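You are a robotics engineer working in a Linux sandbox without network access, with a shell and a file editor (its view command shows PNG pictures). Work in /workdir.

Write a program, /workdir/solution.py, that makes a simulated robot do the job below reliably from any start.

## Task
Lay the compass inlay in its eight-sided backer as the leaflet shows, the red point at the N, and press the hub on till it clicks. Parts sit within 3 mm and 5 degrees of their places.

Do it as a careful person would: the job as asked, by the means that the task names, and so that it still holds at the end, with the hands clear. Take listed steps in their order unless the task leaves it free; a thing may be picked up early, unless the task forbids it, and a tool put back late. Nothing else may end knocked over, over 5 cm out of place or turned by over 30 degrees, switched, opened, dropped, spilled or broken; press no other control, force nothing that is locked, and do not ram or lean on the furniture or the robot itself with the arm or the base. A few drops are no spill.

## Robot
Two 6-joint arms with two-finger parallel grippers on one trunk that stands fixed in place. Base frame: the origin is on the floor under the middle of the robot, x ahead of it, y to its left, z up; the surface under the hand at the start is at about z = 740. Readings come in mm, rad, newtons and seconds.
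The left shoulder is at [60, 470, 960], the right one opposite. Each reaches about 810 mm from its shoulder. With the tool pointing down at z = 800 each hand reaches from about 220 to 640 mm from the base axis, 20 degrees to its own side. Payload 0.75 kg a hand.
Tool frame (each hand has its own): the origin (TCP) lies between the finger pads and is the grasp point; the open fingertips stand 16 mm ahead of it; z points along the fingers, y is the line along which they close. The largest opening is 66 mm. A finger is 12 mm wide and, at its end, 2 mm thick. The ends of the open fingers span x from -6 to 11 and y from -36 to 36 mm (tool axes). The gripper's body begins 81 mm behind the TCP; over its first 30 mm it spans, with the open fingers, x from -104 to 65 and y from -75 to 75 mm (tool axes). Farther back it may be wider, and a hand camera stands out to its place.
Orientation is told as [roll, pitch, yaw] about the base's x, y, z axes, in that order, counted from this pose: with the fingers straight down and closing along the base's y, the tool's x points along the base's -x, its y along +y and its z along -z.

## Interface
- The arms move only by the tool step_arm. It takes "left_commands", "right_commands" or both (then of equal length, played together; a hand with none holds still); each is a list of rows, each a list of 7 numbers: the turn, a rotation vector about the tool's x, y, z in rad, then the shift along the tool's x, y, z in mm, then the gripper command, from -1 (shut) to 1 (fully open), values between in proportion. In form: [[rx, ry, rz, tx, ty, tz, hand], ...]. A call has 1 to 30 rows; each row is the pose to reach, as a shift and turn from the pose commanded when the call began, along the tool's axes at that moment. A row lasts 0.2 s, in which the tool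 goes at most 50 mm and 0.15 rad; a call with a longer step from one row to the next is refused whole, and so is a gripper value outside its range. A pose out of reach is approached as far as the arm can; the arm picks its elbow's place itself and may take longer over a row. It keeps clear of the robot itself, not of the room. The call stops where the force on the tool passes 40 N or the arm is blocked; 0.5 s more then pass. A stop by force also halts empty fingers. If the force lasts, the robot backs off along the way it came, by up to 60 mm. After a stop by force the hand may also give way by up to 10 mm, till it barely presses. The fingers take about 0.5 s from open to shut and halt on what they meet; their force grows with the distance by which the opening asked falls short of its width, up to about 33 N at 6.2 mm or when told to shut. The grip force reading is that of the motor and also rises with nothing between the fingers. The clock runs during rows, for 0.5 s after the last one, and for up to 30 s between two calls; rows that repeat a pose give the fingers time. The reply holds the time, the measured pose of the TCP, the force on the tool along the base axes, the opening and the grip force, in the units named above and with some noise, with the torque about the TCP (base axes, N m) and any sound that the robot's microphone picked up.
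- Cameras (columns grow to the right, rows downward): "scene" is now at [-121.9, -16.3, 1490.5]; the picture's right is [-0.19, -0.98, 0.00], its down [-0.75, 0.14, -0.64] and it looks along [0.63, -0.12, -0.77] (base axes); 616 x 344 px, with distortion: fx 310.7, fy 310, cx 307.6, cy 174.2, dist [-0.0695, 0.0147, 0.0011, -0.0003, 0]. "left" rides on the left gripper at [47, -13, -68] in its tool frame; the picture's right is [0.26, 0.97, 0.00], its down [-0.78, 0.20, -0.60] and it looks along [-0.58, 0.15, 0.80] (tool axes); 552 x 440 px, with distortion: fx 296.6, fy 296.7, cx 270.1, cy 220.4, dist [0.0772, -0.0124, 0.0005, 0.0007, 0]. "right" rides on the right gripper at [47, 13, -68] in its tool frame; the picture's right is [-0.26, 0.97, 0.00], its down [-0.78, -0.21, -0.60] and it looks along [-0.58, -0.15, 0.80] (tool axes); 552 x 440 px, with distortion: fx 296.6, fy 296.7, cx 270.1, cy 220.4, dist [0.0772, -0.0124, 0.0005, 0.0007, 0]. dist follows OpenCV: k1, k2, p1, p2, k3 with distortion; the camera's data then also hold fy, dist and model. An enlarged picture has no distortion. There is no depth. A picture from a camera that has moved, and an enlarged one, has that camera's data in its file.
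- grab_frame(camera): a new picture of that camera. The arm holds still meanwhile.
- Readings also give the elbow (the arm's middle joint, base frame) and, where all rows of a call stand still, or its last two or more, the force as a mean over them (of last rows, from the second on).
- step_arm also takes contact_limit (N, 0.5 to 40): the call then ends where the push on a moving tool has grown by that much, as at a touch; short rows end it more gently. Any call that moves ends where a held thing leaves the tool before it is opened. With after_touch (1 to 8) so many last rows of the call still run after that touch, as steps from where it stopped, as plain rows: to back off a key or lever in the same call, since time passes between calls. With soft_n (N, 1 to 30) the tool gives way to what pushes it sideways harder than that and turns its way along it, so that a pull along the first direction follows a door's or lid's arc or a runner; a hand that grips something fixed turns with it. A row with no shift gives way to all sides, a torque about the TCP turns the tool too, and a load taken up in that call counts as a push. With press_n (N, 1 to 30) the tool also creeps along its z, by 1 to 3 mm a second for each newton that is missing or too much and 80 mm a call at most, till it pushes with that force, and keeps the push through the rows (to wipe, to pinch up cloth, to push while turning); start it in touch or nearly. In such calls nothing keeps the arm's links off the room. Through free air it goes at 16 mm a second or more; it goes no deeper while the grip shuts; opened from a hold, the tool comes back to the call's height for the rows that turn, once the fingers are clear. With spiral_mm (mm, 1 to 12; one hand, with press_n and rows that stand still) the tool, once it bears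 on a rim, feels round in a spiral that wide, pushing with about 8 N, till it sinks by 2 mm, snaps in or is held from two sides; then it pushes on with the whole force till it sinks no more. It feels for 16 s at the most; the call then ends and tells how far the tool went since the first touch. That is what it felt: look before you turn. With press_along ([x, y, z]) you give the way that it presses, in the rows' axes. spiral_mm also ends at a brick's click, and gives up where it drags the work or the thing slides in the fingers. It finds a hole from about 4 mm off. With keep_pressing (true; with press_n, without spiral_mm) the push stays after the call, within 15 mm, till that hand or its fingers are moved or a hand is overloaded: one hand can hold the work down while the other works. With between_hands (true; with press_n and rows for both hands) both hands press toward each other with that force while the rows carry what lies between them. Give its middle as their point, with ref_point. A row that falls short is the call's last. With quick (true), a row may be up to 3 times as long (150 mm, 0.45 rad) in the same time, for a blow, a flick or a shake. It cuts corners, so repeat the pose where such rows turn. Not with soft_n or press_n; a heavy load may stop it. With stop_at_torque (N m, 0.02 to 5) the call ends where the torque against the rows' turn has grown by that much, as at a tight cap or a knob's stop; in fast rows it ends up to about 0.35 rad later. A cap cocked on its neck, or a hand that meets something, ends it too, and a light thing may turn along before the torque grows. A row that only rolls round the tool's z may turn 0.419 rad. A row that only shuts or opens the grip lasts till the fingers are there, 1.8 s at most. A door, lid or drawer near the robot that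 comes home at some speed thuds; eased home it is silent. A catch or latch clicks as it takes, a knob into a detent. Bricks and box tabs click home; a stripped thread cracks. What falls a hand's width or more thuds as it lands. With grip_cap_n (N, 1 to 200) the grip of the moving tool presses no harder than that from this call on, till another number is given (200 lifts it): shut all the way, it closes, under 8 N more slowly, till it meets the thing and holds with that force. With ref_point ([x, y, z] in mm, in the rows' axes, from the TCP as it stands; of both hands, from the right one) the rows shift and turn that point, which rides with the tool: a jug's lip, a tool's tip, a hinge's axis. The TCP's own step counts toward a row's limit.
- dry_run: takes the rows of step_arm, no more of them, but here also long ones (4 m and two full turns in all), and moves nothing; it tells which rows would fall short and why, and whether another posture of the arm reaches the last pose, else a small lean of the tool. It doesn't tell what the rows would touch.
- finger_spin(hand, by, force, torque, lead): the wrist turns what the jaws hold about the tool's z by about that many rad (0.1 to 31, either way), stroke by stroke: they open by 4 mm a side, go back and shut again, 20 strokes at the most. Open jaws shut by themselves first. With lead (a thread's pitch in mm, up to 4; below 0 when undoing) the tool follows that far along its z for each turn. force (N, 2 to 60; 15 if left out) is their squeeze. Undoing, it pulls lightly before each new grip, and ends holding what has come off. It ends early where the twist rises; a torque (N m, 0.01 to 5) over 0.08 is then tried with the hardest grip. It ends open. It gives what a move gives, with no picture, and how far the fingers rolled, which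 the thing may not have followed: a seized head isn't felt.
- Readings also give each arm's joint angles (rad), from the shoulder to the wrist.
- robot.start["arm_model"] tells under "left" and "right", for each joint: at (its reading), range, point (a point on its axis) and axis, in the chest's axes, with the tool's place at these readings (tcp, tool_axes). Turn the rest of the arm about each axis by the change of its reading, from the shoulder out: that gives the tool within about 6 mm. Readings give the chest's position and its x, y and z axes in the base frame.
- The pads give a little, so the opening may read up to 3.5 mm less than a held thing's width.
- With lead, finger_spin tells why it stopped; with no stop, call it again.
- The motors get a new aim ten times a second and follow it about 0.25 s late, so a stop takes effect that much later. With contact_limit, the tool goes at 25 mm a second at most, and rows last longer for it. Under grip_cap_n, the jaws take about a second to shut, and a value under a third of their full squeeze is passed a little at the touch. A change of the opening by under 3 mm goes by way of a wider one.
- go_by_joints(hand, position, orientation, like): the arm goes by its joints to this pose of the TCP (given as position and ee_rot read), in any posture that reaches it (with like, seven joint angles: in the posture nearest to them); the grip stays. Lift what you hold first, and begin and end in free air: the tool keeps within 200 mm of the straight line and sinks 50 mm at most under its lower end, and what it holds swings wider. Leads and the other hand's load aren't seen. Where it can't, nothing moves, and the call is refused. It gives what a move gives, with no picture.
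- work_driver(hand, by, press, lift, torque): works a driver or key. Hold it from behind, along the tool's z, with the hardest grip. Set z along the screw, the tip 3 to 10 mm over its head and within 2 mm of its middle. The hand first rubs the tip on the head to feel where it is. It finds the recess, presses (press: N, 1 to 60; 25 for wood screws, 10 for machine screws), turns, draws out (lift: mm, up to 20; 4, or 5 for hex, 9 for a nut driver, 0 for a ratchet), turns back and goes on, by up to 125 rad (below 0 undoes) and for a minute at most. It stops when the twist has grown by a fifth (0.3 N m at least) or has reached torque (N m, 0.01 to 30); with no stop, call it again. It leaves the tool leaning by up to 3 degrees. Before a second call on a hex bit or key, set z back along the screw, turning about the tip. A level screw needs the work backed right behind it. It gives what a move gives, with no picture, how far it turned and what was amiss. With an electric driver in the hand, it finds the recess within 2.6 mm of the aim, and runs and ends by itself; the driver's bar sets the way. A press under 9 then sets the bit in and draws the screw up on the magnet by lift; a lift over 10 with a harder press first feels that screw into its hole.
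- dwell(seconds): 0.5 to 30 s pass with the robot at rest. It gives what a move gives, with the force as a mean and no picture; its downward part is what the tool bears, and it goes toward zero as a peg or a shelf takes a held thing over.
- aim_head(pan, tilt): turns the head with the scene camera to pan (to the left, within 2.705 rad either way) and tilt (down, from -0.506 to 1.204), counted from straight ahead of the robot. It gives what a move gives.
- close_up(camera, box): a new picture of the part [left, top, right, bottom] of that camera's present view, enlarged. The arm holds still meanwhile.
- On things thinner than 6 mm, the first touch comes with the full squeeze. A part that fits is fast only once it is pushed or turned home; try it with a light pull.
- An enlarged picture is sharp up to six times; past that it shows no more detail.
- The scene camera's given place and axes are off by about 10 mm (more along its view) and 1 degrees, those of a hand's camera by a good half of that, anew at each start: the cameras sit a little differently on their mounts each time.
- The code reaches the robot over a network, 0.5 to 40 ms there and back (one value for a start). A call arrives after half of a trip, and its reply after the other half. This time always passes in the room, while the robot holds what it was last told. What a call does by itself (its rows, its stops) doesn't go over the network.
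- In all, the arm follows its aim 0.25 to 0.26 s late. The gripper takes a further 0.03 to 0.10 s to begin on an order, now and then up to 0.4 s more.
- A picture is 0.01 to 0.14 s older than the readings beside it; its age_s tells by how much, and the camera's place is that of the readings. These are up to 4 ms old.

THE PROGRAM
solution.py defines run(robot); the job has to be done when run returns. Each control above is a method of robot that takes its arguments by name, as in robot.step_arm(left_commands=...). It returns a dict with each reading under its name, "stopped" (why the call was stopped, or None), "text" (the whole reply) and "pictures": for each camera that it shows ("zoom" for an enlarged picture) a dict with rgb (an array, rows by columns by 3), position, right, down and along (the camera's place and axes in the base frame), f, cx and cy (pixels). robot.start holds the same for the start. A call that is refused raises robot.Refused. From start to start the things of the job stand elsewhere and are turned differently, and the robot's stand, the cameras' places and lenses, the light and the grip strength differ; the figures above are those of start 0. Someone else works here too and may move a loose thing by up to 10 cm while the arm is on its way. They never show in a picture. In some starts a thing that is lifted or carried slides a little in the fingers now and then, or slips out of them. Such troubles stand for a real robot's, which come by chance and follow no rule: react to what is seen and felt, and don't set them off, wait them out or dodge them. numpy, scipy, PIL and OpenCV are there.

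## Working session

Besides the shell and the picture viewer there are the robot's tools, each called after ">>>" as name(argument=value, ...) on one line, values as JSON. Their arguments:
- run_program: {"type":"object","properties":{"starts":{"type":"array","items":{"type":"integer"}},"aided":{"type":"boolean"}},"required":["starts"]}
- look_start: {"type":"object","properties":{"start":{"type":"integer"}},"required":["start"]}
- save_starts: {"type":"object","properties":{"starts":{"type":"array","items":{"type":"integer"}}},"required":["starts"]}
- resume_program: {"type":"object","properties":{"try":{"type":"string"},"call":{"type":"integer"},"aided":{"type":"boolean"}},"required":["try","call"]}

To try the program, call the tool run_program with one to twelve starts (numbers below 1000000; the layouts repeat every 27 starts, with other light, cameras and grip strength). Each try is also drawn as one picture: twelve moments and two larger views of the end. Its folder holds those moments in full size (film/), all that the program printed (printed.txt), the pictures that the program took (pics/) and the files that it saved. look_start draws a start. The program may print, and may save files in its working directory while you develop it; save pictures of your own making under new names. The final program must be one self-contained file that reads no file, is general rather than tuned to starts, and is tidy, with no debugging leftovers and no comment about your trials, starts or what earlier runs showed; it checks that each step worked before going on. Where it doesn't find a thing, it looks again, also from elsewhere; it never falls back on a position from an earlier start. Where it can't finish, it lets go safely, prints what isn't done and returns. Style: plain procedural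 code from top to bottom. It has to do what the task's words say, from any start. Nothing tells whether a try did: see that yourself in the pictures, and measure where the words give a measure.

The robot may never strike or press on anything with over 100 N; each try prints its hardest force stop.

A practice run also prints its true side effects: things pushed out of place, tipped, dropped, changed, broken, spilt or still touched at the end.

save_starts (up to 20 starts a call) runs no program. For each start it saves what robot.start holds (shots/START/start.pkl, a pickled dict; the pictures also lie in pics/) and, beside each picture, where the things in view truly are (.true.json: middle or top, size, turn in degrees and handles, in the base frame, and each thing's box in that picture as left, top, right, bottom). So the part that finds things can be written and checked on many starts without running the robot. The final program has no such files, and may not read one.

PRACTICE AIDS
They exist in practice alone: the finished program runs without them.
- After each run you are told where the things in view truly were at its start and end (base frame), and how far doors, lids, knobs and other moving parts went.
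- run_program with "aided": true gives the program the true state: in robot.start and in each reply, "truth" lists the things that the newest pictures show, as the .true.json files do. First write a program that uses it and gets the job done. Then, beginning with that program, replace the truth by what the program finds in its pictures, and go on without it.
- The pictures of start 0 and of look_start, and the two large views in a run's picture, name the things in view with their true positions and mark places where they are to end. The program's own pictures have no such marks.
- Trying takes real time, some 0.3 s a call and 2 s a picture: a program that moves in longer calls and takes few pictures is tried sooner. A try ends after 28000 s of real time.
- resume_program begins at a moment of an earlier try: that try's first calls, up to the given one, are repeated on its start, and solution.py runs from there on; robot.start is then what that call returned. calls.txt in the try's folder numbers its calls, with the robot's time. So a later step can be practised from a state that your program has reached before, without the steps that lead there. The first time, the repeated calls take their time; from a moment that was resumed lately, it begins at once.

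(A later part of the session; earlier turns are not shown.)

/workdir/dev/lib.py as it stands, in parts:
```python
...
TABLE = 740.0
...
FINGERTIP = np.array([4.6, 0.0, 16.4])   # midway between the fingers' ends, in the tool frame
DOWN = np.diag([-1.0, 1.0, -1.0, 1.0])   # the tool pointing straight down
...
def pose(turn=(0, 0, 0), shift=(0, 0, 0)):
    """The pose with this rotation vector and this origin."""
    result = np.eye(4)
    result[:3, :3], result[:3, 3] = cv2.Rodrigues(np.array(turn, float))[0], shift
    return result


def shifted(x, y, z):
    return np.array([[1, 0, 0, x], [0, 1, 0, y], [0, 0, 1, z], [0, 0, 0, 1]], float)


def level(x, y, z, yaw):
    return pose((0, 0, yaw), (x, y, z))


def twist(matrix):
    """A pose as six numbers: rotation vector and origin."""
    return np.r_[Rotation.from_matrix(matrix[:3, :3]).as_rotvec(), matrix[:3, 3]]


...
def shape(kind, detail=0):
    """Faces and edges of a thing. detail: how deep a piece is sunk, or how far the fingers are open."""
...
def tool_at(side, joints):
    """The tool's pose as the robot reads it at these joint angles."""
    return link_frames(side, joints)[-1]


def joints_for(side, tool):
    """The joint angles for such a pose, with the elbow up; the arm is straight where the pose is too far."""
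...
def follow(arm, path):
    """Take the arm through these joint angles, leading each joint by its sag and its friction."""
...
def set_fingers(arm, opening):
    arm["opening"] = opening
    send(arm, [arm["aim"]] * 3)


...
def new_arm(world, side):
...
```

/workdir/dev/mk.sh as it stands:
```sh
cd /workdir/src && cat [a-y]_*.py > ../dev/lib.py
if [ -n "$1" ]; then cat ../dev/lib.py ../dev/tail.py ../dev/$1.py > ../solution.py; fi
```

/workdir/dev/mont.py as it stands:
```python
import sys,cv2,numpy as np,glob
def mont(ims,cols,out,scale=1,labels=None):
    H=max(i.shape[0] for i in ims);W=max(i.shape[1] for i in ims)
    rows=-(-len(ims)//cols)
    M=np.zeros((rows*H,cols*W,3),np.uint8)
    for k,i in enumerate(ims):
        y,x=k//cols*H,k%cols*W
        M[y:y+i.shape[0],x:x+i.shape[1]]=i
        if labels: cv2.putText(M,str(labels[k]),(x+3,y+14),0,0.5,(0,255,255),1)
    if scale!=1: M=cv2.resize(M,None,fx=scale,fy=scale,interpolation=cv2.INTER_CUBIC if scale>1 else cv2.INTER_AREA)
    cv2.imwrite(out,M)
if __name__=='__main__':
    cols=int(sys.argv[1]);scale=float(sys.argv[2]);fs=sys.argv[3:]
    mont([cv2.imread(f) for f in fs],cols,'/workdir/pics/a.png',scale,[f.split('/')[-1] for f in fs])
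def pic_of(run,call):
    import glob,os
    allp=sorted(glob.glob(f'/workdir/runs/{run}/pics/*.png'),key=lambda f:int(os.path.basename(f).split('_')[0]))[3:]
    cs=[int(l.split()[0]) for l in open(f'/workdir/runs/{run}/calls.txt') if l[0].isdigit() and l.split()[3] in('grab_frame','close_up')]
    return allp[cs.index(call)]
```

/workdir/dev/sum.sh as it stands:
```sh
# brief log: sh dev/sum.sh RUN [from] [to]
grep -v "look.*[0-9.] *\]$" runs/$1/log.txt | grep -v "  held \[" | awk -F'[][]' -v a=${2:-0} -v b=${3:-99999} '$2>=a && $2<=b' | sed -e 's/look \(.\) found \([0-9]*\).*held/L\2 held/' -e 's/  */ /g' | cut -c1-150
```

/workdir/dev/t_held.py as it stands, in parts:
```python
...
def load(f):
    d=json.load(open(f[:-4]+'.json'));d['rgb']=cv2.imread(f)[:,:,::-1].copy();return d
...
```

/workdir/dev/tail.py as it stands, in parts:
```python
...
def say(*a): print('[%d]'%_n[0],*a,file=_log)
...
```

```bash
cd /workdir; ls runs | tail -8; sh dev/sum.sh 024_start13 95 140 | head -50; echo; sh dev/sum.sh 024_start17 0 100 | head -50; cat dev/main_push.py
```

```text
022_start5
022_start8
023_start11
024_start12
024_start13
024_start17
024_start19
024_start4
[96] pick l short [459 210 0 121] lean [0. 0.] at [-3. 0. 9.6] open 45.0
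[96] route 4.0 -4.19 [336.2 40.8 328.9 0. ]
[101] miss [ 0.6 -0.2 0.1]
[103] w 22.1 of 23.3
[104] put [502. 389.] -90.0 0.0
[104] route 3.0 19.31 [ 1.6 167.6 0. ]
[109] pick l hub [384 210 0 -2] lean [-0. -0.] at [ 0. 0. 16.] open 59.0
[112] miss [ 1. -1.1 -0.5]
[114] w 36.5 of 37.4
[115] put [446. 406.] -112.5 0.0
[132] survey 18 backer [571 -76 0 1] missing [] strays [] 310s
[132] slide [394. 192.]
[132] route 8.0 20.0 [105.5 186. 193.1 28.8 22.8 298.6 292.2 0. ]
[135] !! TROUBLE a move is out of the left arm's reach
[136] !! TROUBLE a move is out of the left arm's reach
[137] !! TROUBLE a move is out of the left arm's reach
[138] !! TROUBLE a move is out of the left arm's reach
[139] !! TROUBLE a move is out of the left arm's reach
[140] !! TROUBLE a move is out of the left arm's reach

[14] survey 18 backer [552 -21 0 -1] missing [] strays [] 37s
[41] pick l north [645 174 0 -3] lean [-21. 0.] at [-8. 0. 7.8] open 51.0
[44] miss [ 0.2 -0.5 2.5]
[46] w 29.6 of 29.1
[47] put [579.4 339.1] 22.5 0.0
[63] survey 18 backer [552 -21 0 -1] missing [] strays [] 127s
[63] pick l brown [303 -30 0 -3] lean [0. 0.] at [0. 0. 9.6] open 54.0
[66] !! TROUBLE the brown piece isn't where it was
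[81] survey 17 backer [552 -21 0 -1] missing ['brown'] strays [] 181s
[91] !! TROUBLE a move is out of the left arm's reach
[92] !! TROUBLE a move is out of the left arm's reach
[93] !! TROUBLE a move is out of the left arm's reach
[94] !! TROUBLE a move is out of the left arm's reach
[95] !! TROUBLE a move is out of the left arm's reach
[96] !! TROUBLE a move is out of the left arm's reach
[97] !! TROUBLE a move is out of the left arm's reach
[98] !! TROUBLE a move is out of the left arm's reach
[99] !! TROUBLE a move is out of the left arm's reach
[100] !! TROUBLE a move is out of the left arm's reach
def run(robot):
    robot=Proxy(robot);world=restore(robot,'/workdir/runs/022_start11/ck/17.pkl')
    arm,backer=world['arms']['left'],world['things'][0]
    take_readings(arm,robot.start);say('text',robot.start['text'][:60])
    survey(world)
    for up,lean in ((0,-0.07),(0.6,-0.07),(1.2,-0.07)):
        way=np.r_[world['home']-backer['pose'][:2,3],0]
        side = side_towards(backer, way, range(8));ahead=(backer["pose"] @ side)[:3,0]
        target = lower_to_rim(world, side @ pose((0, lean, 0), (-RIM - 12, 0, 8)) @ DOWN @ shifted(*-FINGERTIP), 66)
        say('up',up)
        for d in range(6,46,3):
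            glide(arm,shifted(*(ahead*d+(0,0,up*max(0,d-11))))@target,pace=3)
            F=np.array(_last[0]['left_wrist_force']);m=-miss_of(arm,target)
            say(d,'moved %.1f up %.1f'%(m@ahead,m[2]),'F ahead %.1f z %.1f'%(F@ahead,F[2]))
            if norm(F)>30 or m[2]>7: break
        glide(arm,shifted(*(ahead*(m@ahead-14)))@target);glide(arm, lifted(arm, tool_of(arm), CLEAR))
        move_things(assembly_of(world),shifted(*ahead*max(0,m@ahead-10)));backer['doubt']=4
```

```bash
cd /workdir; ls dev shots | head -80; cat dev/t_far2.py | head -60
```

```text
dev:
__pycache__
a.txt
an11.py
an7.py
b.txt
base.py
cal1.py
cal2.pkl
cal2.py
cal3.pkl
cal3.py
cal4.py
cal5.py
chg.py
dbg.py
kin0.py
lay.py
lib.py
main0.py
main1.py
main2.py
main_push.py
mk.sh
mont.py
skew.py
stat.py
sum.sh
t1.py
t_far.py
t_far2.py
t_hand.py
t_held.py
t_hub.py
t_hub2.py
t_model.py
t_mount.py
t_push.py
t_sag.py
t_survey.py
tail.py
vis0.py

shots:
0
1
10
11
12
13
14
15
16
17
18
19
2
3
4
5
6
7
8
9
import sys,pickle,time
sys.path.insert(0,'/workdir/dev')
from lib import *
np.set_printoptions(suppress=True,precision=1,linewidth=200)
n,w=pickle.load(open('runs/021_start5/ck/3.pkl','rb'))
for a in w['arms'].values(): a['world']=w
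for kind,side,tests in (('long','left',[(744,355,-99),(760,355,-99),(770,355,-99),(760,355,-60),(790,355,-9)]),('brown','right',[(705,-334,12),(720,-334,12),(735,-334,12),(788,-423,93),(810,-423,93)])):
  p=[t for t in loose_in(w) if t['kind']==kind][0]
  w['things']=[t for t in w['things'] if t is p or t['kind']!=kind or True]
  keep=w['things'];w['things']=[keep[0],p]
  for x,y,yaw in tests:
    p['pose']=level(x,y,TABLE,np.radians(yaw));t0=time.time()
    way=any_grasp(w,w['arms'][side],p)
    print(kind,x,y,yaw,round(np.hypot(x-60,abs(y)-470)),'%.0fs'%(time.time()-t0),way and (round(way[0]),np.degrees(np.arcsin((p['pose']@way[1]['tool'])[2,:2])),round(np.degrees(yaw_of(way[1]['tool']@DOWN))),carry(way[1]['tool'],FINGERTIP),round(way[1]['width']),way[2]))
  w['things']=keep
```

```bash
cd /workdir; cat runs/024_start13/calls.txt | sed -n 130,142p | cut -c1-250; grep -n "^\[13[2-6]\]" runs/024_start13/log.txt | cut -c1-220; ls runs/024_start13 runs/024_start13/film; cat dev/lay.py | head -30
```

```text
130 357.4 s close_up
131 357.5 s close_up
132 357.5 s close_up
133 367.9 s step_arm
134 374.2 s step_arm
135 374.2 s grab_frame
136 375.9 s step_arm
137 376.8 s step_arm
138 377.7 s step_arm
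139 378.6 s step_arm
140 379.5 s step_arm
141 380.4 s step_arm
142 381.3 s step_arm
64:[132] survey 18 backer [571 -76   0   1] missing [] strays [] 310s
65:[132] slide [394. 192.]
66:[132]   route 8.0 20.0 [105.5 186.  193.1  28.8  22.8 298.6 292.2   0. ]
67:[135]   look l found 3  off [0.1 0.  0.1] [-0.9  1.2 -0.2]
68:[135] !! TROUBLE a move is out of the left arm's reach
69:[136] !! TROUBLE a move is out of the left arm's reach
runs/024_start13:
calls.txt
dbg
film
film.png
log.txt
pics
printed.txt
solution.py

runs/024_start13/film:
00_0s.png
01_30s.png
02_50s.png
03_66s.png
04_90s.png
05_126s.png
06_156s.png
07_190s.png
08_234s.png
09_286s.png
10_346s.png
11_387s.png
import sys; sys.path.insert(0,'/workdir/dev')
from base import *
from mont import mont
ims=[]
for s in map(int,sys.argv[1:]):
    p=load(f'shots/{s}/pics/000_scene')
    res=2.6
    gx=np.arange(900,150,-res);gy=np.arange(700,-700,-res)
    X=np.stack([gx[:,None]+0*gy[None],gy[None]+0*gx[:,None],755+0*gx[:,None]*gy[None]],-1)
    uv=proj(p,X).astype(np.float32);im=cv2.remap(p['rgb'],uv[...,0],uv[...,1],cv2.INTER_CUBIC)[:,:,::-1].copy()
    P=lambda x,y:(int((700-y)/res),int((900-x)/res))
    for sy in(470,-470):
        cv2.circle(im,P(60,sy),int(597/res),(0,255,255),1);cv2.circle(im,P(60,sy),int(720/res),(0,128,255),1)
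    seen={}
    for c in('scene','left','right'):
        for t in json.load(open(f'shots/{s}/pics/000_{c}.true.json'))['things']: seen[tuple(t['centre'])]=t
    for t in seen.values():
        x,y,_=t['centre'];a=np.radians(t['yaw']);R=np.array([[np.cos(a),-np.sin(a)],[np.sin(a),np.cos(a)]])
        w,l=t['size'][:2]
        pts=np.array([(-w/2,-l/2),(w/2,-l/2),(w/2,l/2),(-w/2,l/2)] if 'point' not in t['name'] else [(0,-l/2),(w/2,-l*.2),(0,l/2),(-w/2,-l*.2)])@R.T+[x,y]
        cv2.polylines(im,[np.array([P(*q) for q in pts])],True,(255,0,255),1)
    ims.append(im)
mont(ims,3,'pics/a.png',1,sys.argv[1:])
```

```bash
cd /workdir; cat runs/024_start17/calls.txt | sed -n 78,94p | cut -c1-250; grep -n "^\[\(8[1-9]\|9[01]\)\]" runs/024_start17/log.txt | cut -c1-220; ls runs/024_start17/dbg | tail
```

```text
78 174.4 s close_up
79 174.4 s close_up
80 174.4 s close_up
81 174.5 s close_up
82 211.0 s step_arm
83 212.7 s step_arm
84 212.7 s grab_frame
85 222.3 s step_arm
86 222.3 s grab_frame
87 237.7 s step_arm
88 238.6 s step_arm
89 238.6 s grab_frame
90 252.8 s step_arm
91 252.8 s grab_frame
92 255.5 s step_arm
93 256.4 s step_arm
94 257.3 s step_arm
23:[81] survey 17 backer [552 -21   0  -1] missing ['brown'] strays [] 181s
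24:[84]   look l found 8  off [-0.  -0.1  0. ] [-0.1 -0.1 -0.1]
25:[86]   look l found 12  off [ 0.   0.1 -0.1] [ 0.  -0.1 -0.1]
26:[89]   look l found 7  off [-0.  0.  0.] [0.2 0.  0.1]
27:[91]   look l found 6  off [-0.  -0.1  0.1] [ 0.1 -0.1  0.4]
28:[91] !! TROUBLE a move is out of the left arm's reach
0041.jpg
0043.jpg
0047.jpg
0063_s.jpg
0066.jpg
0081_s.jpg
0084.jpg
0086.jpg
0089.jpg
0091.jpg
```

View /workdir/runs/024_start17/dbg/0081_s.jpg

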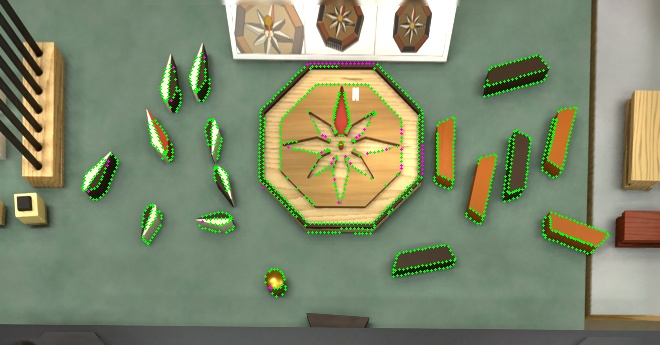

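View /workdir/runs/024_start17/film/11_260s.png

```text
The path /workdir/runs/024_start17/film/11_260s.png does not exist. Please provide a valid path.
```

```bash
cd /workdir; ls runs/024_start17/film runs/024_start17/pics | head -70 | tr '\n' ' '; cat dev/mont.py; python3 -c "
import pickle
s=pickle.load(open('shots/0/start.pkl','rb'));print(s.keys());print(s['text'][:3000]);print(s['arm_model']['left'])"
```

```text
runs/024_start17/film: 00_0s.png 01_10s.png 02_49s.png 03_63s.png 04_80s.png 05_100s.png 06_118s.png 07_143s.png 08_157s.png 09_174s.png 10_238s.png 11_266s.png  runs/024_start17/pics: 000_left.json 000_left.png 000_right.json 000_right.png 000_scene.json 000_scene.png 007_scene.json 007_scene.png 008_zoom.json 008_zoom.png 009_zoom.json 009_zoom.png 010_zoom.json 010_zoom.png 011_zoom.json 011_zoom.png 012_zoom.json 012_zoom.png 013_zoom.json 013_zoom.png 014_zoom.json 014_zoom.png 015_zoom.json 015_zoom.png 019_right.json 019_right.png 022_right.json 022_right.png 026_right.json 026_right.png 029_right.json 029_right.png 032_right.json 032_right.png 040_left.json 040_left.png 043_left.json 043_left.png 047_left.json 047_left.png 050_left.json 050_left.png 053_left.json 053_left.png 056_left.json 056_left.png 061_left.json 061_left.png 071_scene.json 071_scene.png 072_zoom.json 072_zoom.png 073_zoom.json 073_zoom.png 074_zoom.json import sys,cv2,numpy as np,glob
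def mont(ims,cols,out,scale=1,labels=None):
    H=max(i.shape[0] for i in ims);W=max(i.shape[1] for i in ims)
    rows=-(-len(ims)//cols)
    M=np.zeros((rows*H,cols*W,3),np.uint8)
    for k,i in enumerate(ims):
        y,x=k//cols*H,k%cols*W
        M[y:y+i.shape[0],x:x+i.shape[1]]=i
        if labels: cv2.putText(M,str(labels[k]),(x+3,y+14),0,0.5,(0,255,255),1)
    if scale!=1: M=cv2.resize(M,None,fx=scale,fy=scale,interpolation=cv2.INTER_CUBIC if scale>1 else cv2.INTER_AREA)
    cv2.imwrite(out,M)
if __name__=='__main__':
    cols=int(sys.argv[1]);scale=float(sys.argv[2]);fs=sys.argv[3:]
    mont([cv2.imread(f) for f in fs],cols,'/workdir/pics/a.png',scale,[f.split('/')[-1] for f in fs])
def pic_of(run,call):
    import glob,os
    allp=sorted(glob.glob(f'/workdir/runs/{run}/pics/*.png'),key=lambda f:int(os.path.basename(f).split('_')[0]))[3:]
    cs=[int(l.split()[0]) for l in open(f'/workdir/runs/{run}/calls.txt') if l[0].isdigit() and l.split()[3] in('grab_frame','close_up')]
    return allp[cs.index(call)]
dict_keys(['stopped', 'text', 't', 'left_position', 'left_ee_rot', 'left_wrist_force', 'left_ft_torque', 'left_width', 'left_grip_force', 'left_joint angles', 'left_elbow', 'right_position', 'right_ee_rot', 'right_wrist_force', 'right_ft_torque', 'right_width', 'right_grip_force', 'right_joint angles', 'right_elbow', 'chest position', 'chest axes', 'head pan, tilt', 'pictures', 'arm_model'])
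t: 0.0
left_position: [367.2, 198.6, 1006.2]
left_ee_rot: [0.011, 0.009, -0.002]
left_wrist_force: [-0.3, -0.7, 0.2]
left_ft_torque: [0.0, 0.01, 0.0]
left_width: 66.0
left_grip_force: 0.1
left_joint angles: [0.724, 0.19, 0.0, 1.506, -0.002, 1.459, 0.723]
left_elbow: [144.9, 394.2, 1244.0]
right_position: [368.2, -196.0, 1008.0]
right_ee_rot: [-0.012, 0.011, 0.003]
right_wrist_force: [-0.6, -0.1, -0.2]
right_ft_torque: [0.0, -0.01, -0.05]
right_width: 65.7
right_grip_force: 0.1
right_joint angles: [0.728, 0.199, 0.0, 1.487, -0.002, 1.471, 0.723]
right_elbow: [147.5, -393.6, 1238.9]
chest position: [-0.3, -0.0, 959.8]
chest axes: [[1.0, 0.0, 0.0], [0.0, 1.0, 0.0], [0.0, 0.0, 1.0]]
head pan, tilt: [-0.188, 0.874]
{'at': [0.72484, 0.18954, 0.0, 1.50639, -0.00209, 1.45997, 0.72187], 'range': [[-3.05433, 3.05433], [-1.81514, 1.22173], [0.0, 0.0], [0.03491, 3.10669], [-3.05433, 3.05433], [-1.8326, 2.19911], [-3.05433, 3.05433]], 'point': [[60.0, 470.0, -48.0], [60.0, 470.0, 0.0], [60.0, 470.0, 0.0], [146.1, 393.8, 283.4], [294.6, 262.2, 258.5], [368.9, 196.4, 246.0], [367.9, 197.6, 141.3]], 'axis': [[0.0, 0.0, -1.0], [0.663, 0.7486, 0.0], [0.0, 0.0, 0.0], [0.663, 0.7486, 0.0], [-0.7427, 0.6579, 0.1247], [0.6632, 0.7484, 0.0022], [0.0091, -0.011, 0.9999]], 'slides': [False, False, False, False, False, False, False], 'tcp': [367.1, 198.6, 46.3], 'tool_axes': [[-1.0, 0.0024, 0.0084], [0.0025, 0.9999, 0.011], [-0.0083, 0.011, -0.9999]]}
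```

```bash
cd /workdir; python3 - <<'E'
import sys;sys.path.insert(0,'dev')
from mont import *
fs=['runs/024_start17/film/10_238s.png',pic_of('024_start17',74) if 0 else 'runs/024_start17/pics/071_scene.png']+[pic_of('024_start17',c) for c in (84,86,89,91)]
ims=[cv2.imread(f) for f in fs];print([i.shape for i in ims])
ims=[cv2.resize(i,(600,int(600*i.shape[0]/i.shape[1]))) for i in ims]
mont(ims,3,'pics/a.png',1)
E
```

```text
[(400, 640, 3), (344, 616, 3), (440, 552, 3), (440, 552, 3), (440, 552, 3), (440, 552, 3)]
```

View /workdir/pics/a.png

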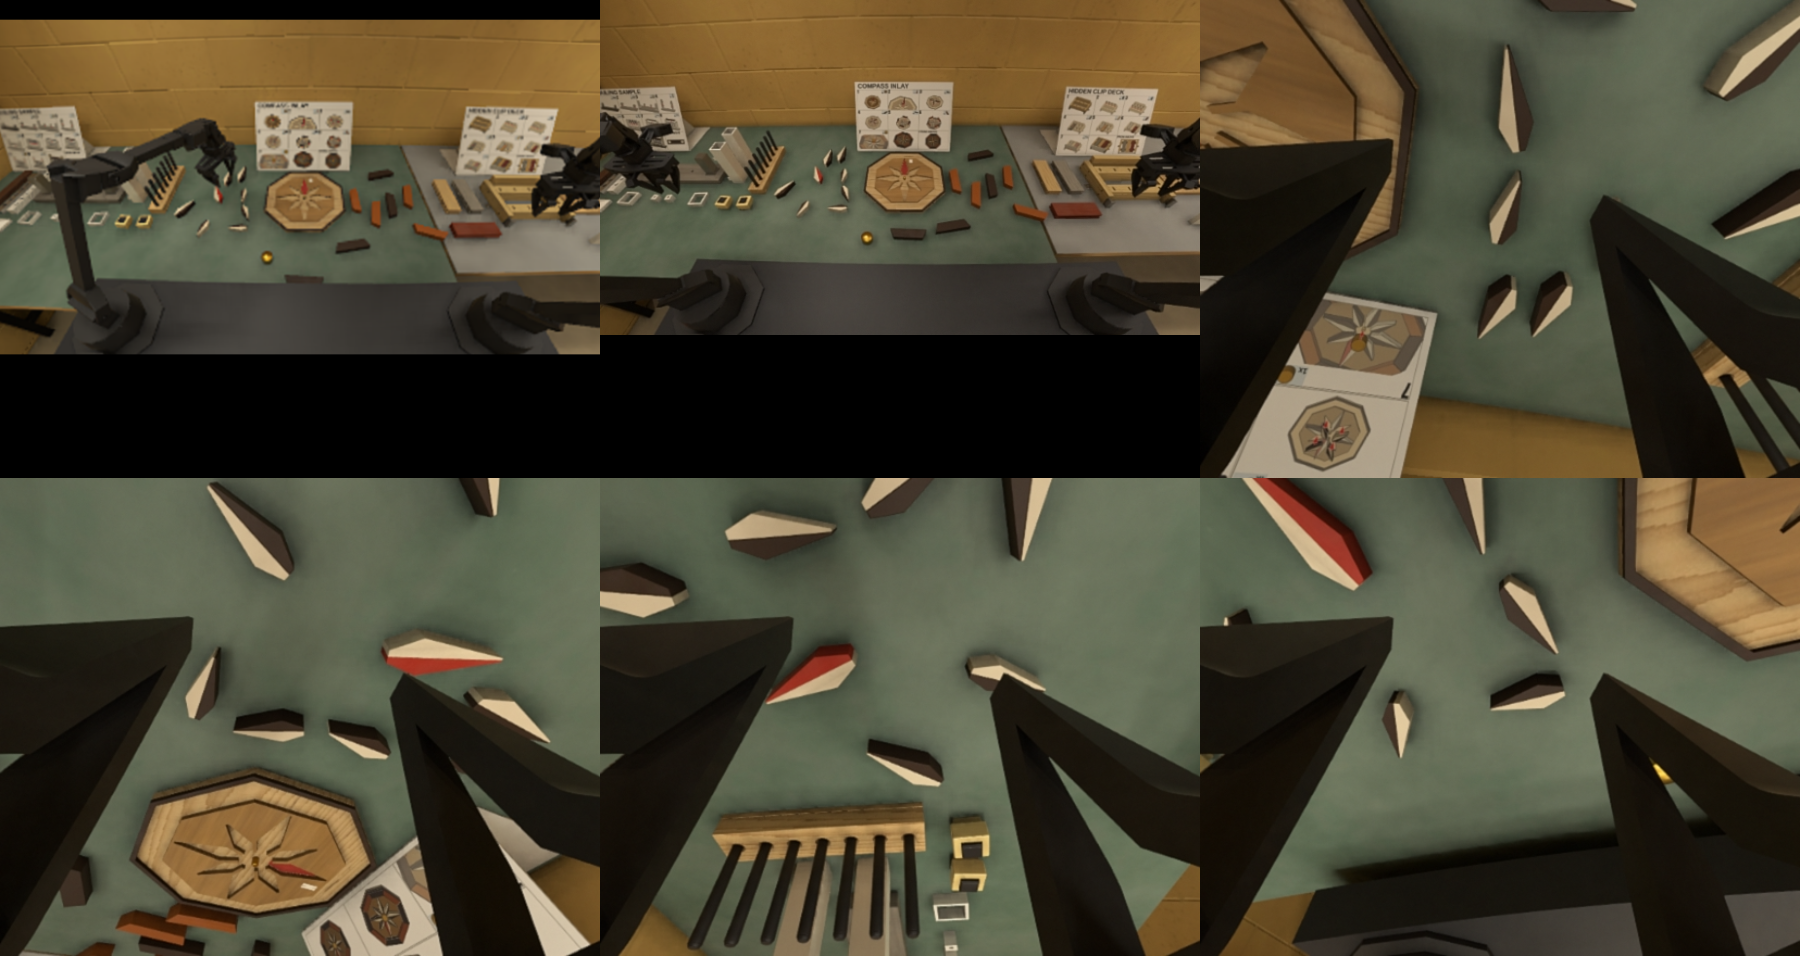

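```bash
cd /workdir; cat > dev/main_stand.py <<'E'
def run(robot):
    world={'robot':robot};arm=new_arm(world,'left')
    follow(arm,[joints_for('left',t) for t in np.linspace(tool_at('left',arm['joints']),shifted(330,100,900)@DOWN,8)])
    first=True
    for opening in (66,40):
      set_fingers(arm,opening)
      back=inv(tool_at('left',arm['aim']))
      for yaw,lean in ((90,0),(-90,0),(90,15),(-90,15),(90,30),(0,0),(180,0),(0,20),(180,20),(45,0),(45,20)):
        res=[]
        for z in (8,25):
          lo,hi=150,330
          for _ in range(6):
            x=(lo+hi)/2
            T=shifted(x,0,TABLE+z)@pose((0,np.radians(lean),0))@level(0,0,0,np.radians(yaw))@DOWN@shifted(*-FINGERTIP)
            rows=[[*twist(back@M),opening/33-1] for M in (shifted(0,0,60)@T,T)]
            try: o=robot.dry_run(left_commands=np.array(rows).tolist());t=o['text']
            except robot.Refused as e: t='refused '+str(e)
            if first: say(x,t[:400])
            if 'body' in t or 'short' in t and 'no row' not in t.lower() and 'none' not in t.lower(): lo=x;why=t
            else: hi=x
          first=False
          res.append(round(hi))
        say('open',opening,'yaw',yaw,'lean',lean,res,why[:110].replace('\n',' '))
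E
sh dev/mk.sh main_stand
```

```text
(no output)
```

>>> run_program(starts=[17])

```text
start 17: the program ran to its end; ended at 5 s after 267 calls; force stops 0; side effects: none; picture: runs/025_start17/film.png
truly, at the start (base frame, mm): north point middle [653.0, 196.0, 751.0], turned -92.0 degrees; long point middle [707.0, 277.0, 751.0], turned -98.0 degrees; long point middle [686.0, 335.0, 751.0], turned -94.0 degrees; long point middle [505.0, 473.0, 751.0], turned -124.0 degrees; short point middle [485.0, 227.0, 751.0], turned 115.0 degrees; short point middle [573.0, 251.0, 751.0], turned 90.0 degrees; short point middle [415.0, 245.0, 751.0], turned 2.0 degrees; short point middle [410.0, 375.0, 751.0], turned 70.0 degrees; brown border piece middle [314.0, -13.0, 751.0], turned -92.0 degrees; orange border piece middle [553.0, -202.0, 751.0], turned -179.0 degrees; brown border piece middle [527.0, -344.0, 751.0], turned -6.0 degrees; orange border piece middle [577.0, -422.0, 751.0], turned 168.0 degrees; brown border piece middle [345.0, -163.0, 751.0], turned 100.0 degrees; orange border piece middle [485.0, -273.0, 751.0], turned 169.0 degrees; brown border piece middle [705.0, -334.0, 751.0], turned 105.0 degrees; orange border piece middle [398.0, -456.0, 751.0], turned -110.0 degrees
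truly, at the end (base frame, mm): north point middle [653.0, 196.0, 751.0], turned -92.0 degrees; long point middle [707.0, 277.0, 751.0], turned -98.0 degrees; long point middle [686.0, 335.0, 751.0], turned -94.0 degrees; long point middle [505.0, 473.0, 751.0], turned -124.0 degrees; short point middle [485.0, 227.0, 751.0], turned 115.0 degrees; short point middle [573.0, 251.0, 751.0], turned 90.0 degrees; short point middle [415.0, 245.0, 751.0], turned 2.0 degrees; short point middle [410.0, 375.0, 751.0], turned 70.0 degrees; brown border piece middle [314.0, -13.0, 751.0], turned -92.0 degrees; orange border piece middle [553.0, -202.0, 751.0], turned -179.0 degrees; brown border piece middle [527.0, -344.0, 751.0], turned -6.0 degrees; orange border piece middle [577.0, -422.0, 751.0], turned 168.0 degrees; brown border piece middle [345.0, -163.0, 751.0], turned 100.0 degrees; orange border piece middle [485.0, -273.0, 751.0], turned 169.0 degrees; brown border piece middle [705.0, -334.0, 751.0], turned 105.0 degrees; orange border piece middle [398.0, -456.0, 751.0], turned -110.0 degrees
```

```bash
cd /workdir; cut -c1-230 runs/025_start17/log.txt | head -60
```

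```text
[0] 240.0 every row is in reach
[0] 195.0 left hand would fall short: row 1, 2 (row 1: the arm would meet the robot's body; short by 26.0 mm and 0.227 rad; no clear posture reaches the last pose from here)
[0] 217.5 left hand would fall short: row 2 (row 2: the arm would meet the robot's body; short by 60.0 mm and 0.0 rad; no clear posture reaches the last pose from here; it does with the tool turned by [-0.367, 0.367, -0.017] rad a
[0] 228.75 left hand would fall short: row 2 (row 2: the arm would meet the robot's body; short by 36.0 mm and 0.0 rad; no clear posture reaches the last pose from here; it does with the tool turned by [-0.192, 0.192, 0.0] rad abo
[0] 234.375 left hand would fall short: row 2 (row 2: the arm would meet the robot's body; short by 6.0 mm and 0.0 rad; no clear posture reaches the last pose from here; it does with the tool turned by [-0.192, 0.192, 0.0] rad abo
[0] 237.1875 every row is in reach
[0] open 66 yaw 90 lean 0 [237, 234] left hand would fall short: row 2 (row 2: the arm would meet the robot's body; short by 11.0 mm and 0.0 rad; n
[0] open 66 yaw -90 lean 0 [237, 234] left hand would fall short: row 2 (row 2: the arm would meet the robot's body; short by 11.0 mm and 0.0 rad; n
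[0] open 66 yaw 90 lean 15 [218, 218] left hand would fall short: row 2 (row 2: the arm would meet the robot's body; short by 10.0 mm and 0.0 rad; n
[0] open 66 yaw -90 lean 15 [218, 218] left hand would fall short: row 2 (row 2: the arm would meet the robot's body; short by 12.0 mm and 0.0 rad; n
[0] open 66 yaw 90 lean 30 [206, 206] left hand would fall short: row 2 (row 2: the arm would meet the robot's body; short by 47.0 mm and 0.0 rad; n
[0] open 66 yaw 0 lean 0 [198, 198] left hand would fall short: row 2 (row 2: the arm would meet the robot's body; short by 5.0 mm and 0.0 rad; no
[0] open 66 yaw 180 lean 0 [330, 330] left hand would fall short: row 1, 2 (row 1: joint 6 at its end (1 is at the shoulder); short by 41.0 mm and 1
[0] open 66 yaw 0 lean 20 [181, 181] left hand would fall short: row 2 (row 2: the arm would meet the robot's body; short by 57.0 mm and 0.0 rad; n
[0] open 66 yaw 180 lean 20 [330, 330] left hand would fall short: row 1, 2 (row 1: joint 6 at its end (1 is at the shoulder); short by 38.0 mm and 1
[0] open 66 yaw 45 lean 0 [234, 232] left hand would fall short: row 2 (row 2: the arm would meet the robot's body; short by 6.0 mm and 0.0 rad; no
[0] open 66 yaw 45 lean 20 [209, 206] left hand would fall short: row 2 (row 2: the arm would meet the robot's body; short by 11.0 mm and 0.0 rad; n
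[0] open 40 yaw 90 lean 0 [223, 220] left hand would fall short: row 2 (row 2: the arm would meet the robot's body; short by 14.0 mm and 0.0 rad; n
[0] open 40 yaw -90 lean 0 [223, 220] left hand would fall short: row 2 (row 2: the arm would meet the robot's body; short by 15.0 mm and 0.0 rad; n
[0] open 40 yaw 90 lean 15 [206, 206] left hand would fall short: row 2 (row 2: the arm would meet the robot's body; short by 5.0 mm and 0.0 rad; no
[0] open 40 yaw -90 lean 15 [206, 206] left hand would fall short: row 2 (row 2: the arm would meet the robot's body; short by 7.0 mm and 0.0 rad; no
[0] open 40 yaw 90 lean 30 [195, 195] left hand would fall short: row 2 (row 2: the arm would meet the robot's body; short by 54.0 mm and 0.0 rad; n
[0] open 40 yaw 0 lean 0 [198, 198] left hand would fall short: row 2 (row 2: the arm would meet the robot's body; short by 5.0 mm and 0.0 rad; no
[0] open 40 yaw 180 lean 0 [330, 330] left hand would fall short: row 1, 2 (row 1: joint 6 at its end (1 is at the shoulder); short by 41.0 mm and 1
[0] open 40 yaw 0 lean 20 [181, 181] left hand would fall short: row 2 (row 2: the arm would meet the robot's body; short by 57.0 mm and 0.0 rad; n
[0] open 40 yaw 180 lean 20 [330, 330] left hand would fall short: row 1, 2 (row 1: joint 6 at its end (1 is at the shoulder); short by 38.0 mm and 1
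[0] open 40 yaw 45 lean 0 [226, 223] left hand would fall short: row 2 (row 2: the arm would meet the robot's body; short by 5.0 mm and 0.0 rad; no
[0] open 40 yaw 45 lean 20 [201, 198] left hand would fall short: row 2 (row 2: the arm would meet the robot's body; short by 10.0 mm and 0.0 rad; n
```

```bash
cd /workdir; grep -l "isn't where it was" runs/0[12]*/log.txt | while read f; do echo $f; grep -B3 -A12 "isn't where it was" $f | grep -E "pick|TROUBLE|survey" | cut -c1-110 | head -5; done 2>/dev/null | head -120
```

```text
runs/018_start1/log.txt
[61] pick l short [426 219  -1  -5] lean [0. 0.] at [-4.   0.   9.6] open 46.0
[63] !! TROUBLE the short piece isn't where it was
[77] survey 18 backer [558 -12   0  -1] missing [] 183s
[77] pick l short [378 287   0 -12] lean [0. 0.] at [-4.   0.   9.6] open 46.0
[88] pick l north [566 193   0  -4] lean [0. 0.] at [-8.   0.   9.6] open 52.0
runs/021_start0/log.txt
[73] pick l short [462 232   0 -22] lean [0. 0.] at [-3.   0.   9.6] open 45.0
[75] !! TROUBLE the short piece isn't where it was
[89] survey 18 backer [571  12   0   1] missing [] strays [] 199s
[89] pick l short [526 251   0 -30] lean [0. 0.] at [-3.   0.   9.6] open 45.0
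[100] pick l hub [343 200   0  -2] lean [0. 0.] at [ 0.  0. 16.] open 59.0
runs/022_start18/log.txt
[38] pick l short [329 312   0 178] lean [-0.  0.] at [-3.   0.   9.6] open 45.0
[41] !! TROUBLE the short piece isn't where it was
[56] survey 18 backer [537   0   0   1] missing [] strays [] 129s
[56] pick l short [ 345  364    0 -177] lean [-0.  0.] at [-3.   0.   9.6] open 45.0
[67] pick l hub [307 110   0   0] lean [0. 0.] at [ 0.  0. 16.] open 59.0
runs/024_start17/log.txt
[63] survey 18 backer [552 -21   0  -1] missing [] strays [] 127s
[63] pick l brown [303 -30   0  -3] lean [0. 0.] at [0.  0.  9.6] open 54.0
[66] !! TROUBLE the brown piece isn't where it was
[81] survey 17 backer [552 -21   0  -1] missing ['brown'] strays [] 181s
[91] !! TROUBLE a move is out of the left arm's reach
runs/024_start19/log.txt
[260] pick r brown [ 327 -224    0  -12] lean [-0.  0.] at [0.  0.  9.6] open 54.0
[267] !! TROUBLE the brown piece isn't where it was
[281] survey 18 backer [383 188   0   1] missing [] strays [] 528s
[281] pick r brown [ 308 -284    0  -11] lean [-0.  0.] at [0.  0.  9.6] open 54.0
[292] pick l brown [305 -15   0  67] lean [0. 0.] at [ 0.  15.  11.6] open 54.0
```

```bash
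cd /workdir; sh dev/sum.sh 024_start4 240 335 | cut -c1-130 | head -70
```

```text
[243] check -0.27 -0.82 [0.2 0. ] [ 0.9 467. ]
[243] == checkpoint 4 436s
[243] pick l short [334 465 0 45] lean [-0. 0.] at [-2. 0. 14.1] open 44.0
[247] miss [ 2.2 -0.4 0.7]
[249] w 22.1 of 22.0
[252] over [ 0.3 7.4 0.1 -6. 0.6 13.1] F [1.0, -0.3, 1.5]
[254] in [-0.1 -0.1 -0.3 0.6 0.2 -0.4] F [-1.8, 2.5, 10.5]
[258] check -0.43 -0.67 [-0.1 0. ] [ 0.9 346. ]
[258] == checkpoint 5 463s
[258] pick l short [388 442 0 56] lean [ 0. -0.] at [-2. 0. 14.1] open 44.0
[261] miss [1.3 0.3 0.7]
[263] w 22.7 of 22.0
[266] over [ 0. 7.2 0.2 -4.6 -0. 12.5] F [1.0, 0.5, 0.3]
[267] in [-0.3 1.3 -0.2 -5.3 -0.7 8.5] F [-7.7, 8.0, 25.2]
[270] over [-0. 7. 0.2 -5.2 -0.3 12.8] F [-0.2, -1.1, 0.7]
[271] in [-0.4 1.1 -0.2 -4.5 -2. 8.6] F [-9.7, 8.4, 26.0]
[274] over [ 0.1 7.2 -0. -2.7 -0.3 11.3] F [-0.7, -1.3, 0.7]
[275] in [-0.1 0.1 -0. 2.8 -0. 2.6] F [-9.0, 8.8, 21.9]
[278] over [ 0.1 7.2 0.2 -6.2 0.6 13.1] F [0.1, -0.7, 1.1]
[280] in [-0.2 1.1 0. -7.6 -1.3 8.9] F [-9.1, 8.5, 27.2]
[283] over [-0.1 7.1 0.1 -1.1 -0.3 12.4] F [0.3, -0.3, 1.9]
[284] in [-0.2 -0. -0.2 3.8 0. 3.2] F [-10.3, 8.4, 23.3]
[287] over [-0.1 7.3 0. -8.6 -0.2 12.8] F [0.4, -1.0, 0.5]
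[288] in [-0.4 1.2 0.1 -8.4 -1.3 9.3] F [-9.0, 7.5, 26.8]
[289] !! TROUBLE the short piece doesn't go in
[293] put [373.2 407.1] 157.5 0.0
[309] survey 18 backer [400 198 0 -2] missing [] strays [] 568s
[309] pick l short [381 410 0 158] lean [-0. -0.] at [-2. 0. 14.1] open 44.0
[309] route 2.0 20.0 [11.7 0. ]
[313] miss [ 1.8 -1.2 1.4]
[315] w 21.4 of 22.0
[318] over [-0.1 7.2 0. -4.2 -0.3 11.8] F [0.3, -1.1, 0.1]
[319] in [-0.3 0.2 -0. -0.8 -0.5 -0.8] F [-4.0, 3.9, 11.5]
[323] check 0.01 -0.6 [-0.7 0. ] [ 0.9 340. ]
[323] == checkpoint 6 593s
[323] pick l short [ 471 474 0 -135] lean [-0. 0.] at [-2. 0. 14.1] open 44.0
[327] miss [ 1.4 -1.1 0.8]
[329] w 22.1 of 22.0
[332] over [-0.3 7.3 0.3 -6. -1.4 13.3] F [1.1, -0.6, 0.7]
[334] in [ 0. 0.3 0.1 -1.6 0.1 0.9] F [-2.0, 2.0, 13.9]
```

```bash
cd /workdir; ls runs/024_start4/dbg | tr '\n' ' ' | cut -c300-700; python3 - <<'E'
import sys;sys.path.insert(0,'dev')
from mont import *
import os
cs=[c for c in range(255,312) if os.path.exists('runs/024_start4/dbg/%04d.jpg'%c)];print(cs)
cs=cs[:9]
ims=[cv2.imread('runs/024_start4/dbg/%04d.jpg'%c)[20:400,60:500] for c in cs]
mont(ims,3,'pics/a.png',1.2,cs)
E
```

```text
jpg 0175.jpg 0181.jpg 0187.jpg 0193.jpg 0196.jpg 0200.jpg 0217_s.jpg 0221.jpg 0225.jpg 0232.jpg 0237.jpg 0243.jpg 0246.jpg 0251.jpg 0258.jpg 0260.jpg 0265.jpg 0269.jpg 0273.jpg 0277.jpg 0282.jpg 0286.jpg 0293.jpg 0309_s.jpg 0312.jpg 0317.jpg 0323.jpg 0326.jpg 0331.jpg 0338.jpg 0340.jpg 0345.jpg 0352.jpg 0358.jpg 0362.jpg 0373.jpg 0378.jpg 0385.jpg 0391.jpg 0395.jpg 0405.jpg 0410.jpg 0417.jpg 0423.j
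[258, 260, 265, 269, 273, 277, 282, 286, 293]
```

View /workdir/pics/a.png

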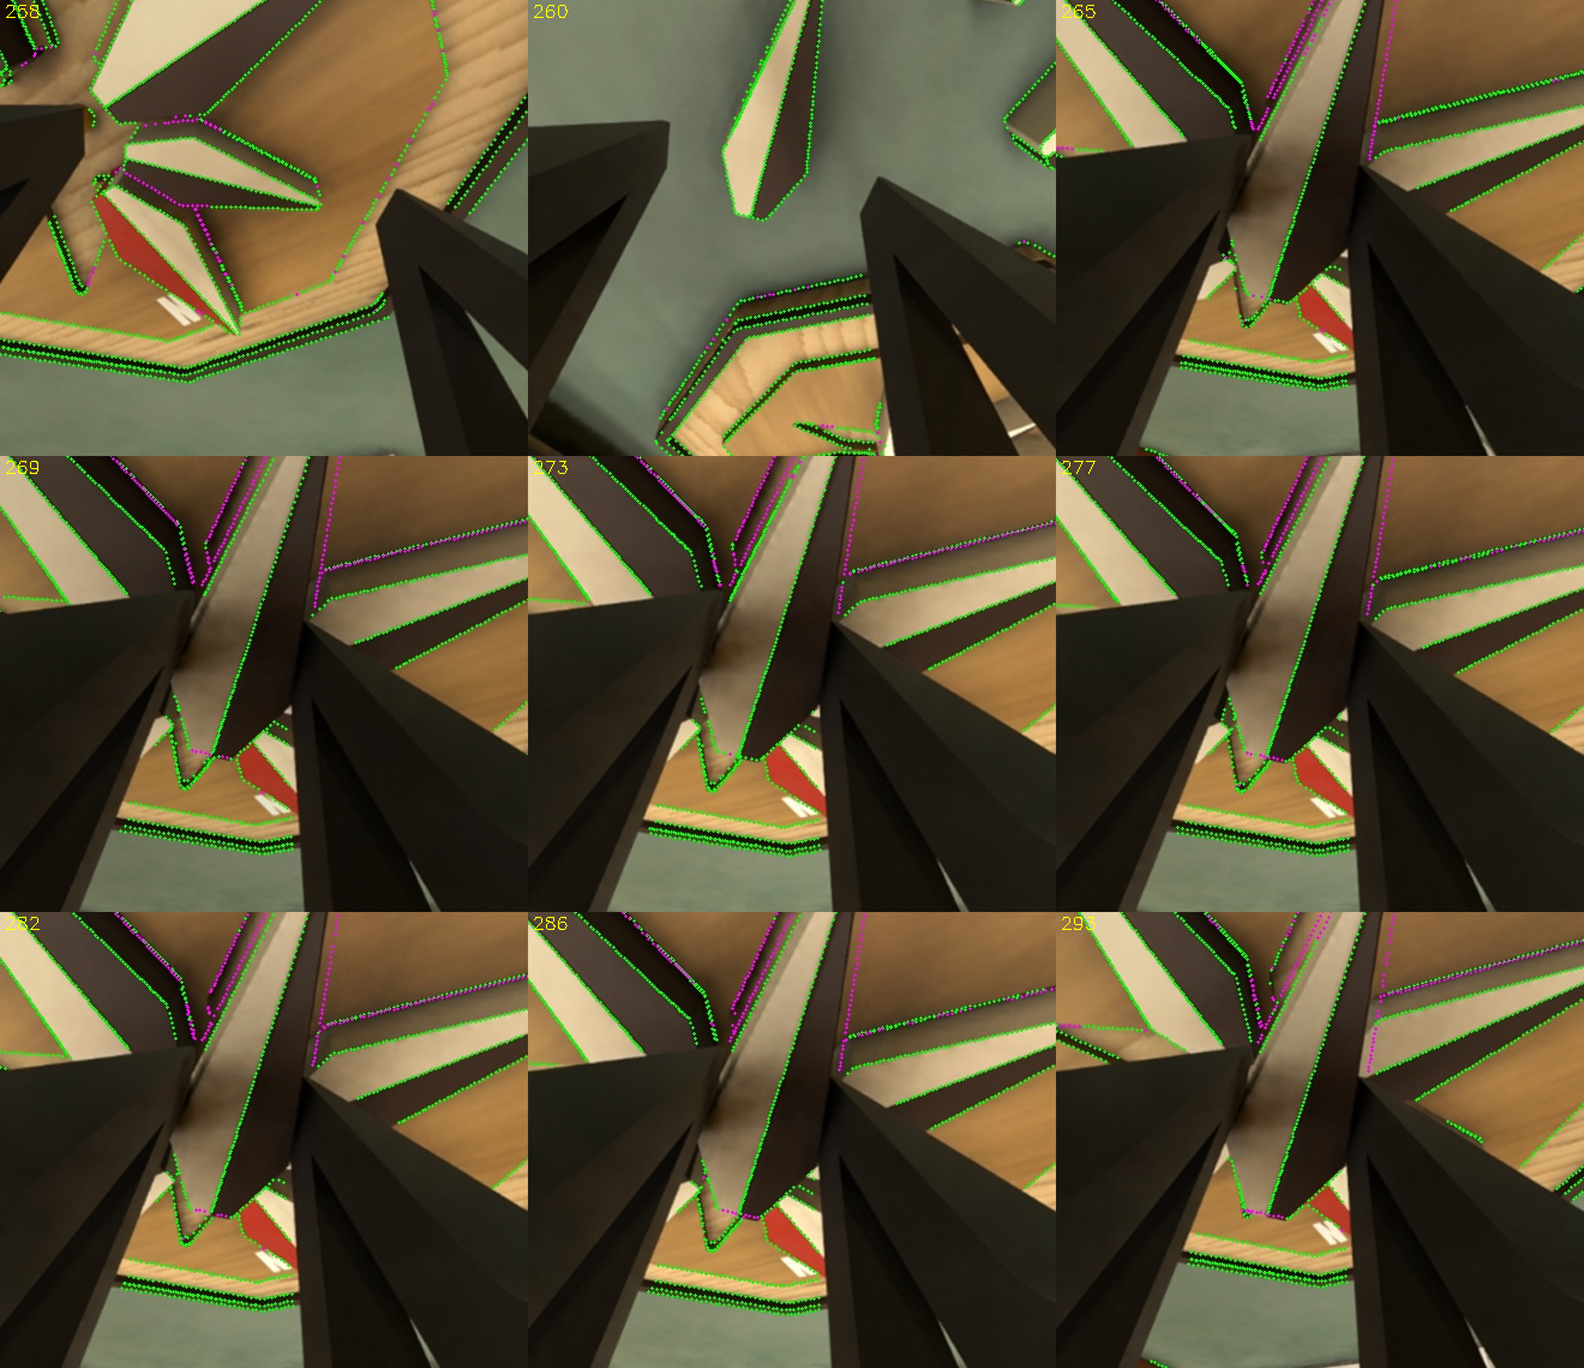

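```bash
cd /workdir; grep -E "^\[(251|265|269|273|277|282|317)\]" runs/024_start4/log.txt | cut -c1-170; cat dev/t_held.py; python3 - <<'E'
import sys;sys.path.insert(0,'dev')
from mont import *
ims=[cv2.imread(pic_of('024_start4',c))[0:400,130:430] for c in (251,265,317)]
mont(ims,3,'pics/a.png',1.8,[251,265,317])
E
```

```text
[251]   held [0.5 0.7 0.7 0.6 0.6]
[251]   look l found 1  off [-0.1 -0.1 -0.1] [-0.2  0.3 -0.1] held True w 22.1 chg [-1.   5.1 -0.9 -2.1 -0.7 -5.9]
[265]   held [0.8 0.7 0.5 0.4 0.7]
[265]   look l found 2  off [-0.1  0.   0.1] [-0.2  0.1 -0.4] held True w 22.7 chg [-0.1  0.6 -0.9  5.2  0.2  3.4]
[269]   held [0.8 0.7 0.7 0.6 0.5]
[269]   look l found 2  off [-0.1  0.1  0.1] [-0.1  0.  -0.1] held True w 22.7 chg [ 0.  -0.  -0.  -0.1  0.   0.3]
[273]   held [0.8 0.7 0.6 0.7 0.4]
[273]   look l found 2  off [-0.   0.1  0.1] [ 0.   0.1 -0.2] held True w 22.7 chg [-0.1 -0.   0.1 -1.1 -0.1 -0.5]
[277]   held [0.8 0.7 0.7 0.6 0.4]
[277]   look l found 2  off [-0.   0.1 -0. ] [ 0.   0.  -0.1] held True w 22.6 chg [-0.   0.1 -0.   0.5  0.   0.7]
[282]   held [0.8 0.7 0.7 0.7 0.5]
[282]   look l found 2  off [0.  0.1 0. ] [-0.1  0.1 -0.1] held True w 22.6 chg [0.  0.  0.  0.2 0.  0.2]
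[317]   held [0.7 0.7 0.7 0.7 0.7]
[317]   look l found 2  off [ 0.1 -0.   0. ] [ 0.1  0.1 -0.2] held True w 21.3 chg [-0.1  1.1 -0.1 -0.8  0.1 -0.5]
import sys,pickle,json,glob,re,os
sys.path.insert(0,'/workdir/dev')
from lib import *
import lib
from mont import mont,pic_of
from multiprocessing import Pool
cv2.setNumThreads(1)
np.set_printoptions(suppress=True,precision=1,linewidth=200)
def load(f):
    d=json.load(open(f[:-4]+'.json'));d['rgb']=cv2.imread(f)[:,:,::-1].copy();return d
fits=[]
lib.note=lambda *a:fits.append(np.round(a[1],2))
cases=[]
for f in sorted(glob.glob('runs/02[12]_start*/log.txt')):
    run=f.split('/')[1];L=open(f).read().split('\n');ck=0;first=True
    for i,l in enumerate(L):
        if '== checkpoint' in l: ck=int(l.split()[3]);first=True
        if 'chg' in l and 'over' in L[i+1] and ck>0 and first:
            first=False;cases.append((run,int(l.split(']')[0][1:]),ck,float(l.split(' w ')[1].split()[0])))
def one(case):
    run,c,ck,width=case;s=int(run.split('start')[1]);rng=np.random.default_rng(c)
    n,w=pickle.load(open(f'runs/{run}/ck/{ck}.pkl','rb'))
    st=pickle.load(open(f'shots/{s}/start.pkl','rb'))
    nominal=inv(read_tool(st,'left'))@new_view(st['pictures']['left'])['camera']
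    view=new_view(load(pic_of(run,c)));arm=w['arms']['left'];arm['world']=w
    arm['joints']=joints_for('left',view['camera']@inv(nominal));arm['offset']=np.eye(4);arm['width']=width
    view['camera']=tool_of(arm)@arm['mount']
    view["blind"] |= finger_shadow(view["lens"], view["blind"].shape, arm["mount"], arm["width"])
    kind=PLACES[ck][0];arm['held']=new_thing(kind,np.eye(4));things=assembly_of(w)
    g=inv(min(seat_grasps(kind),key=lambda g:abs(wrap(yaw_of(seat_of(w,ck)@g['tool']@DOWN)-yaw_of(tool_of(arm)@DOWN))))['tool'])
    out=[]
    for k in range(3):
        slip=np.eye(4) if k==0 else shifted(*FINGERTIP)@pose((0,rng.normal(0,0.04)*(k==2),0),(rng.uniform(-8,8),0,rng.normal(0,1.5)*(k==2)))@shifted(*-FINGERTIP)
        arm['grip']=slip@g
        ok=fit_held(view,arm,things)
        if k==0: base=arm['grip'];t=twist(inv(g)@base)
        else: t=twist(inv(base)@arm['grip'])
        if k==0 and len(sys.argv)>1:
            im=np.clip(view['image'],0,255).astype(np.uint8)[:,:,::-1].copy();im=cv2.resize(im[:360,130:430],None,fx=1.5,fy=1.5,interpolation=cv2.INTER_CUBIC)
            sm,_=edge_samples(view,things+[hp:=dict(arm['held'],plain=True)],[hp]);off,real=find_edges(view,sm,3)
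            for x,o in zip(sm['at'],real&(abs(off)<1)): cv2.circle(im,tuple(np.round((x-(130,0))*1.5+.25).astype(int)),1,(0,255,0) if o else (255,0,255),-1)
            cv2.imwrite(f'/tmp/h_{run}_{c}.png',im)
        out.append((ok,np.r_[np.degrees(t[:3]),t[3:]],fits[-1]))
    return kind,case,out
if __name__=='__main__':
    sel=[c for i,c in enumerate(cases) if PLACES[c[2]][0]=='orange' or i%3==0]
    R=Pool(2).map(one,sel)
    for kind in ('long','short','brown','orange','hub'):
        for k in range(3):
            A=np.array([o[k][1] for kk,c,o in R if kk==kind])
            print(kind,k,len(A),'ok',sum(o[k][0] for kk,c,o in R if kk==kind),'rms',np.sqrt((A**2).mean(0)),'max',abs(A).max(0))
    bad=[(c,o) for kk,c,o in R if kk in BORDERS and (abs(o[0][1][5])>2.4 or abs(o[0][1][0])>1)]
    for c,o in bad: print(c,o[0])
    if len(sys.argv)>1: mont([cv2.imread(f'/tmp/h_{c[0]}_{c[1]}.png') for c,o in bad[:6]],3,'/workdir/pics/a.png',0.9)
    for kind in ('long','short','brown','orange','hub'): print(kind,np.sort([o[0][2][0] for kk,c,o in R if kk==kind])*100)
```

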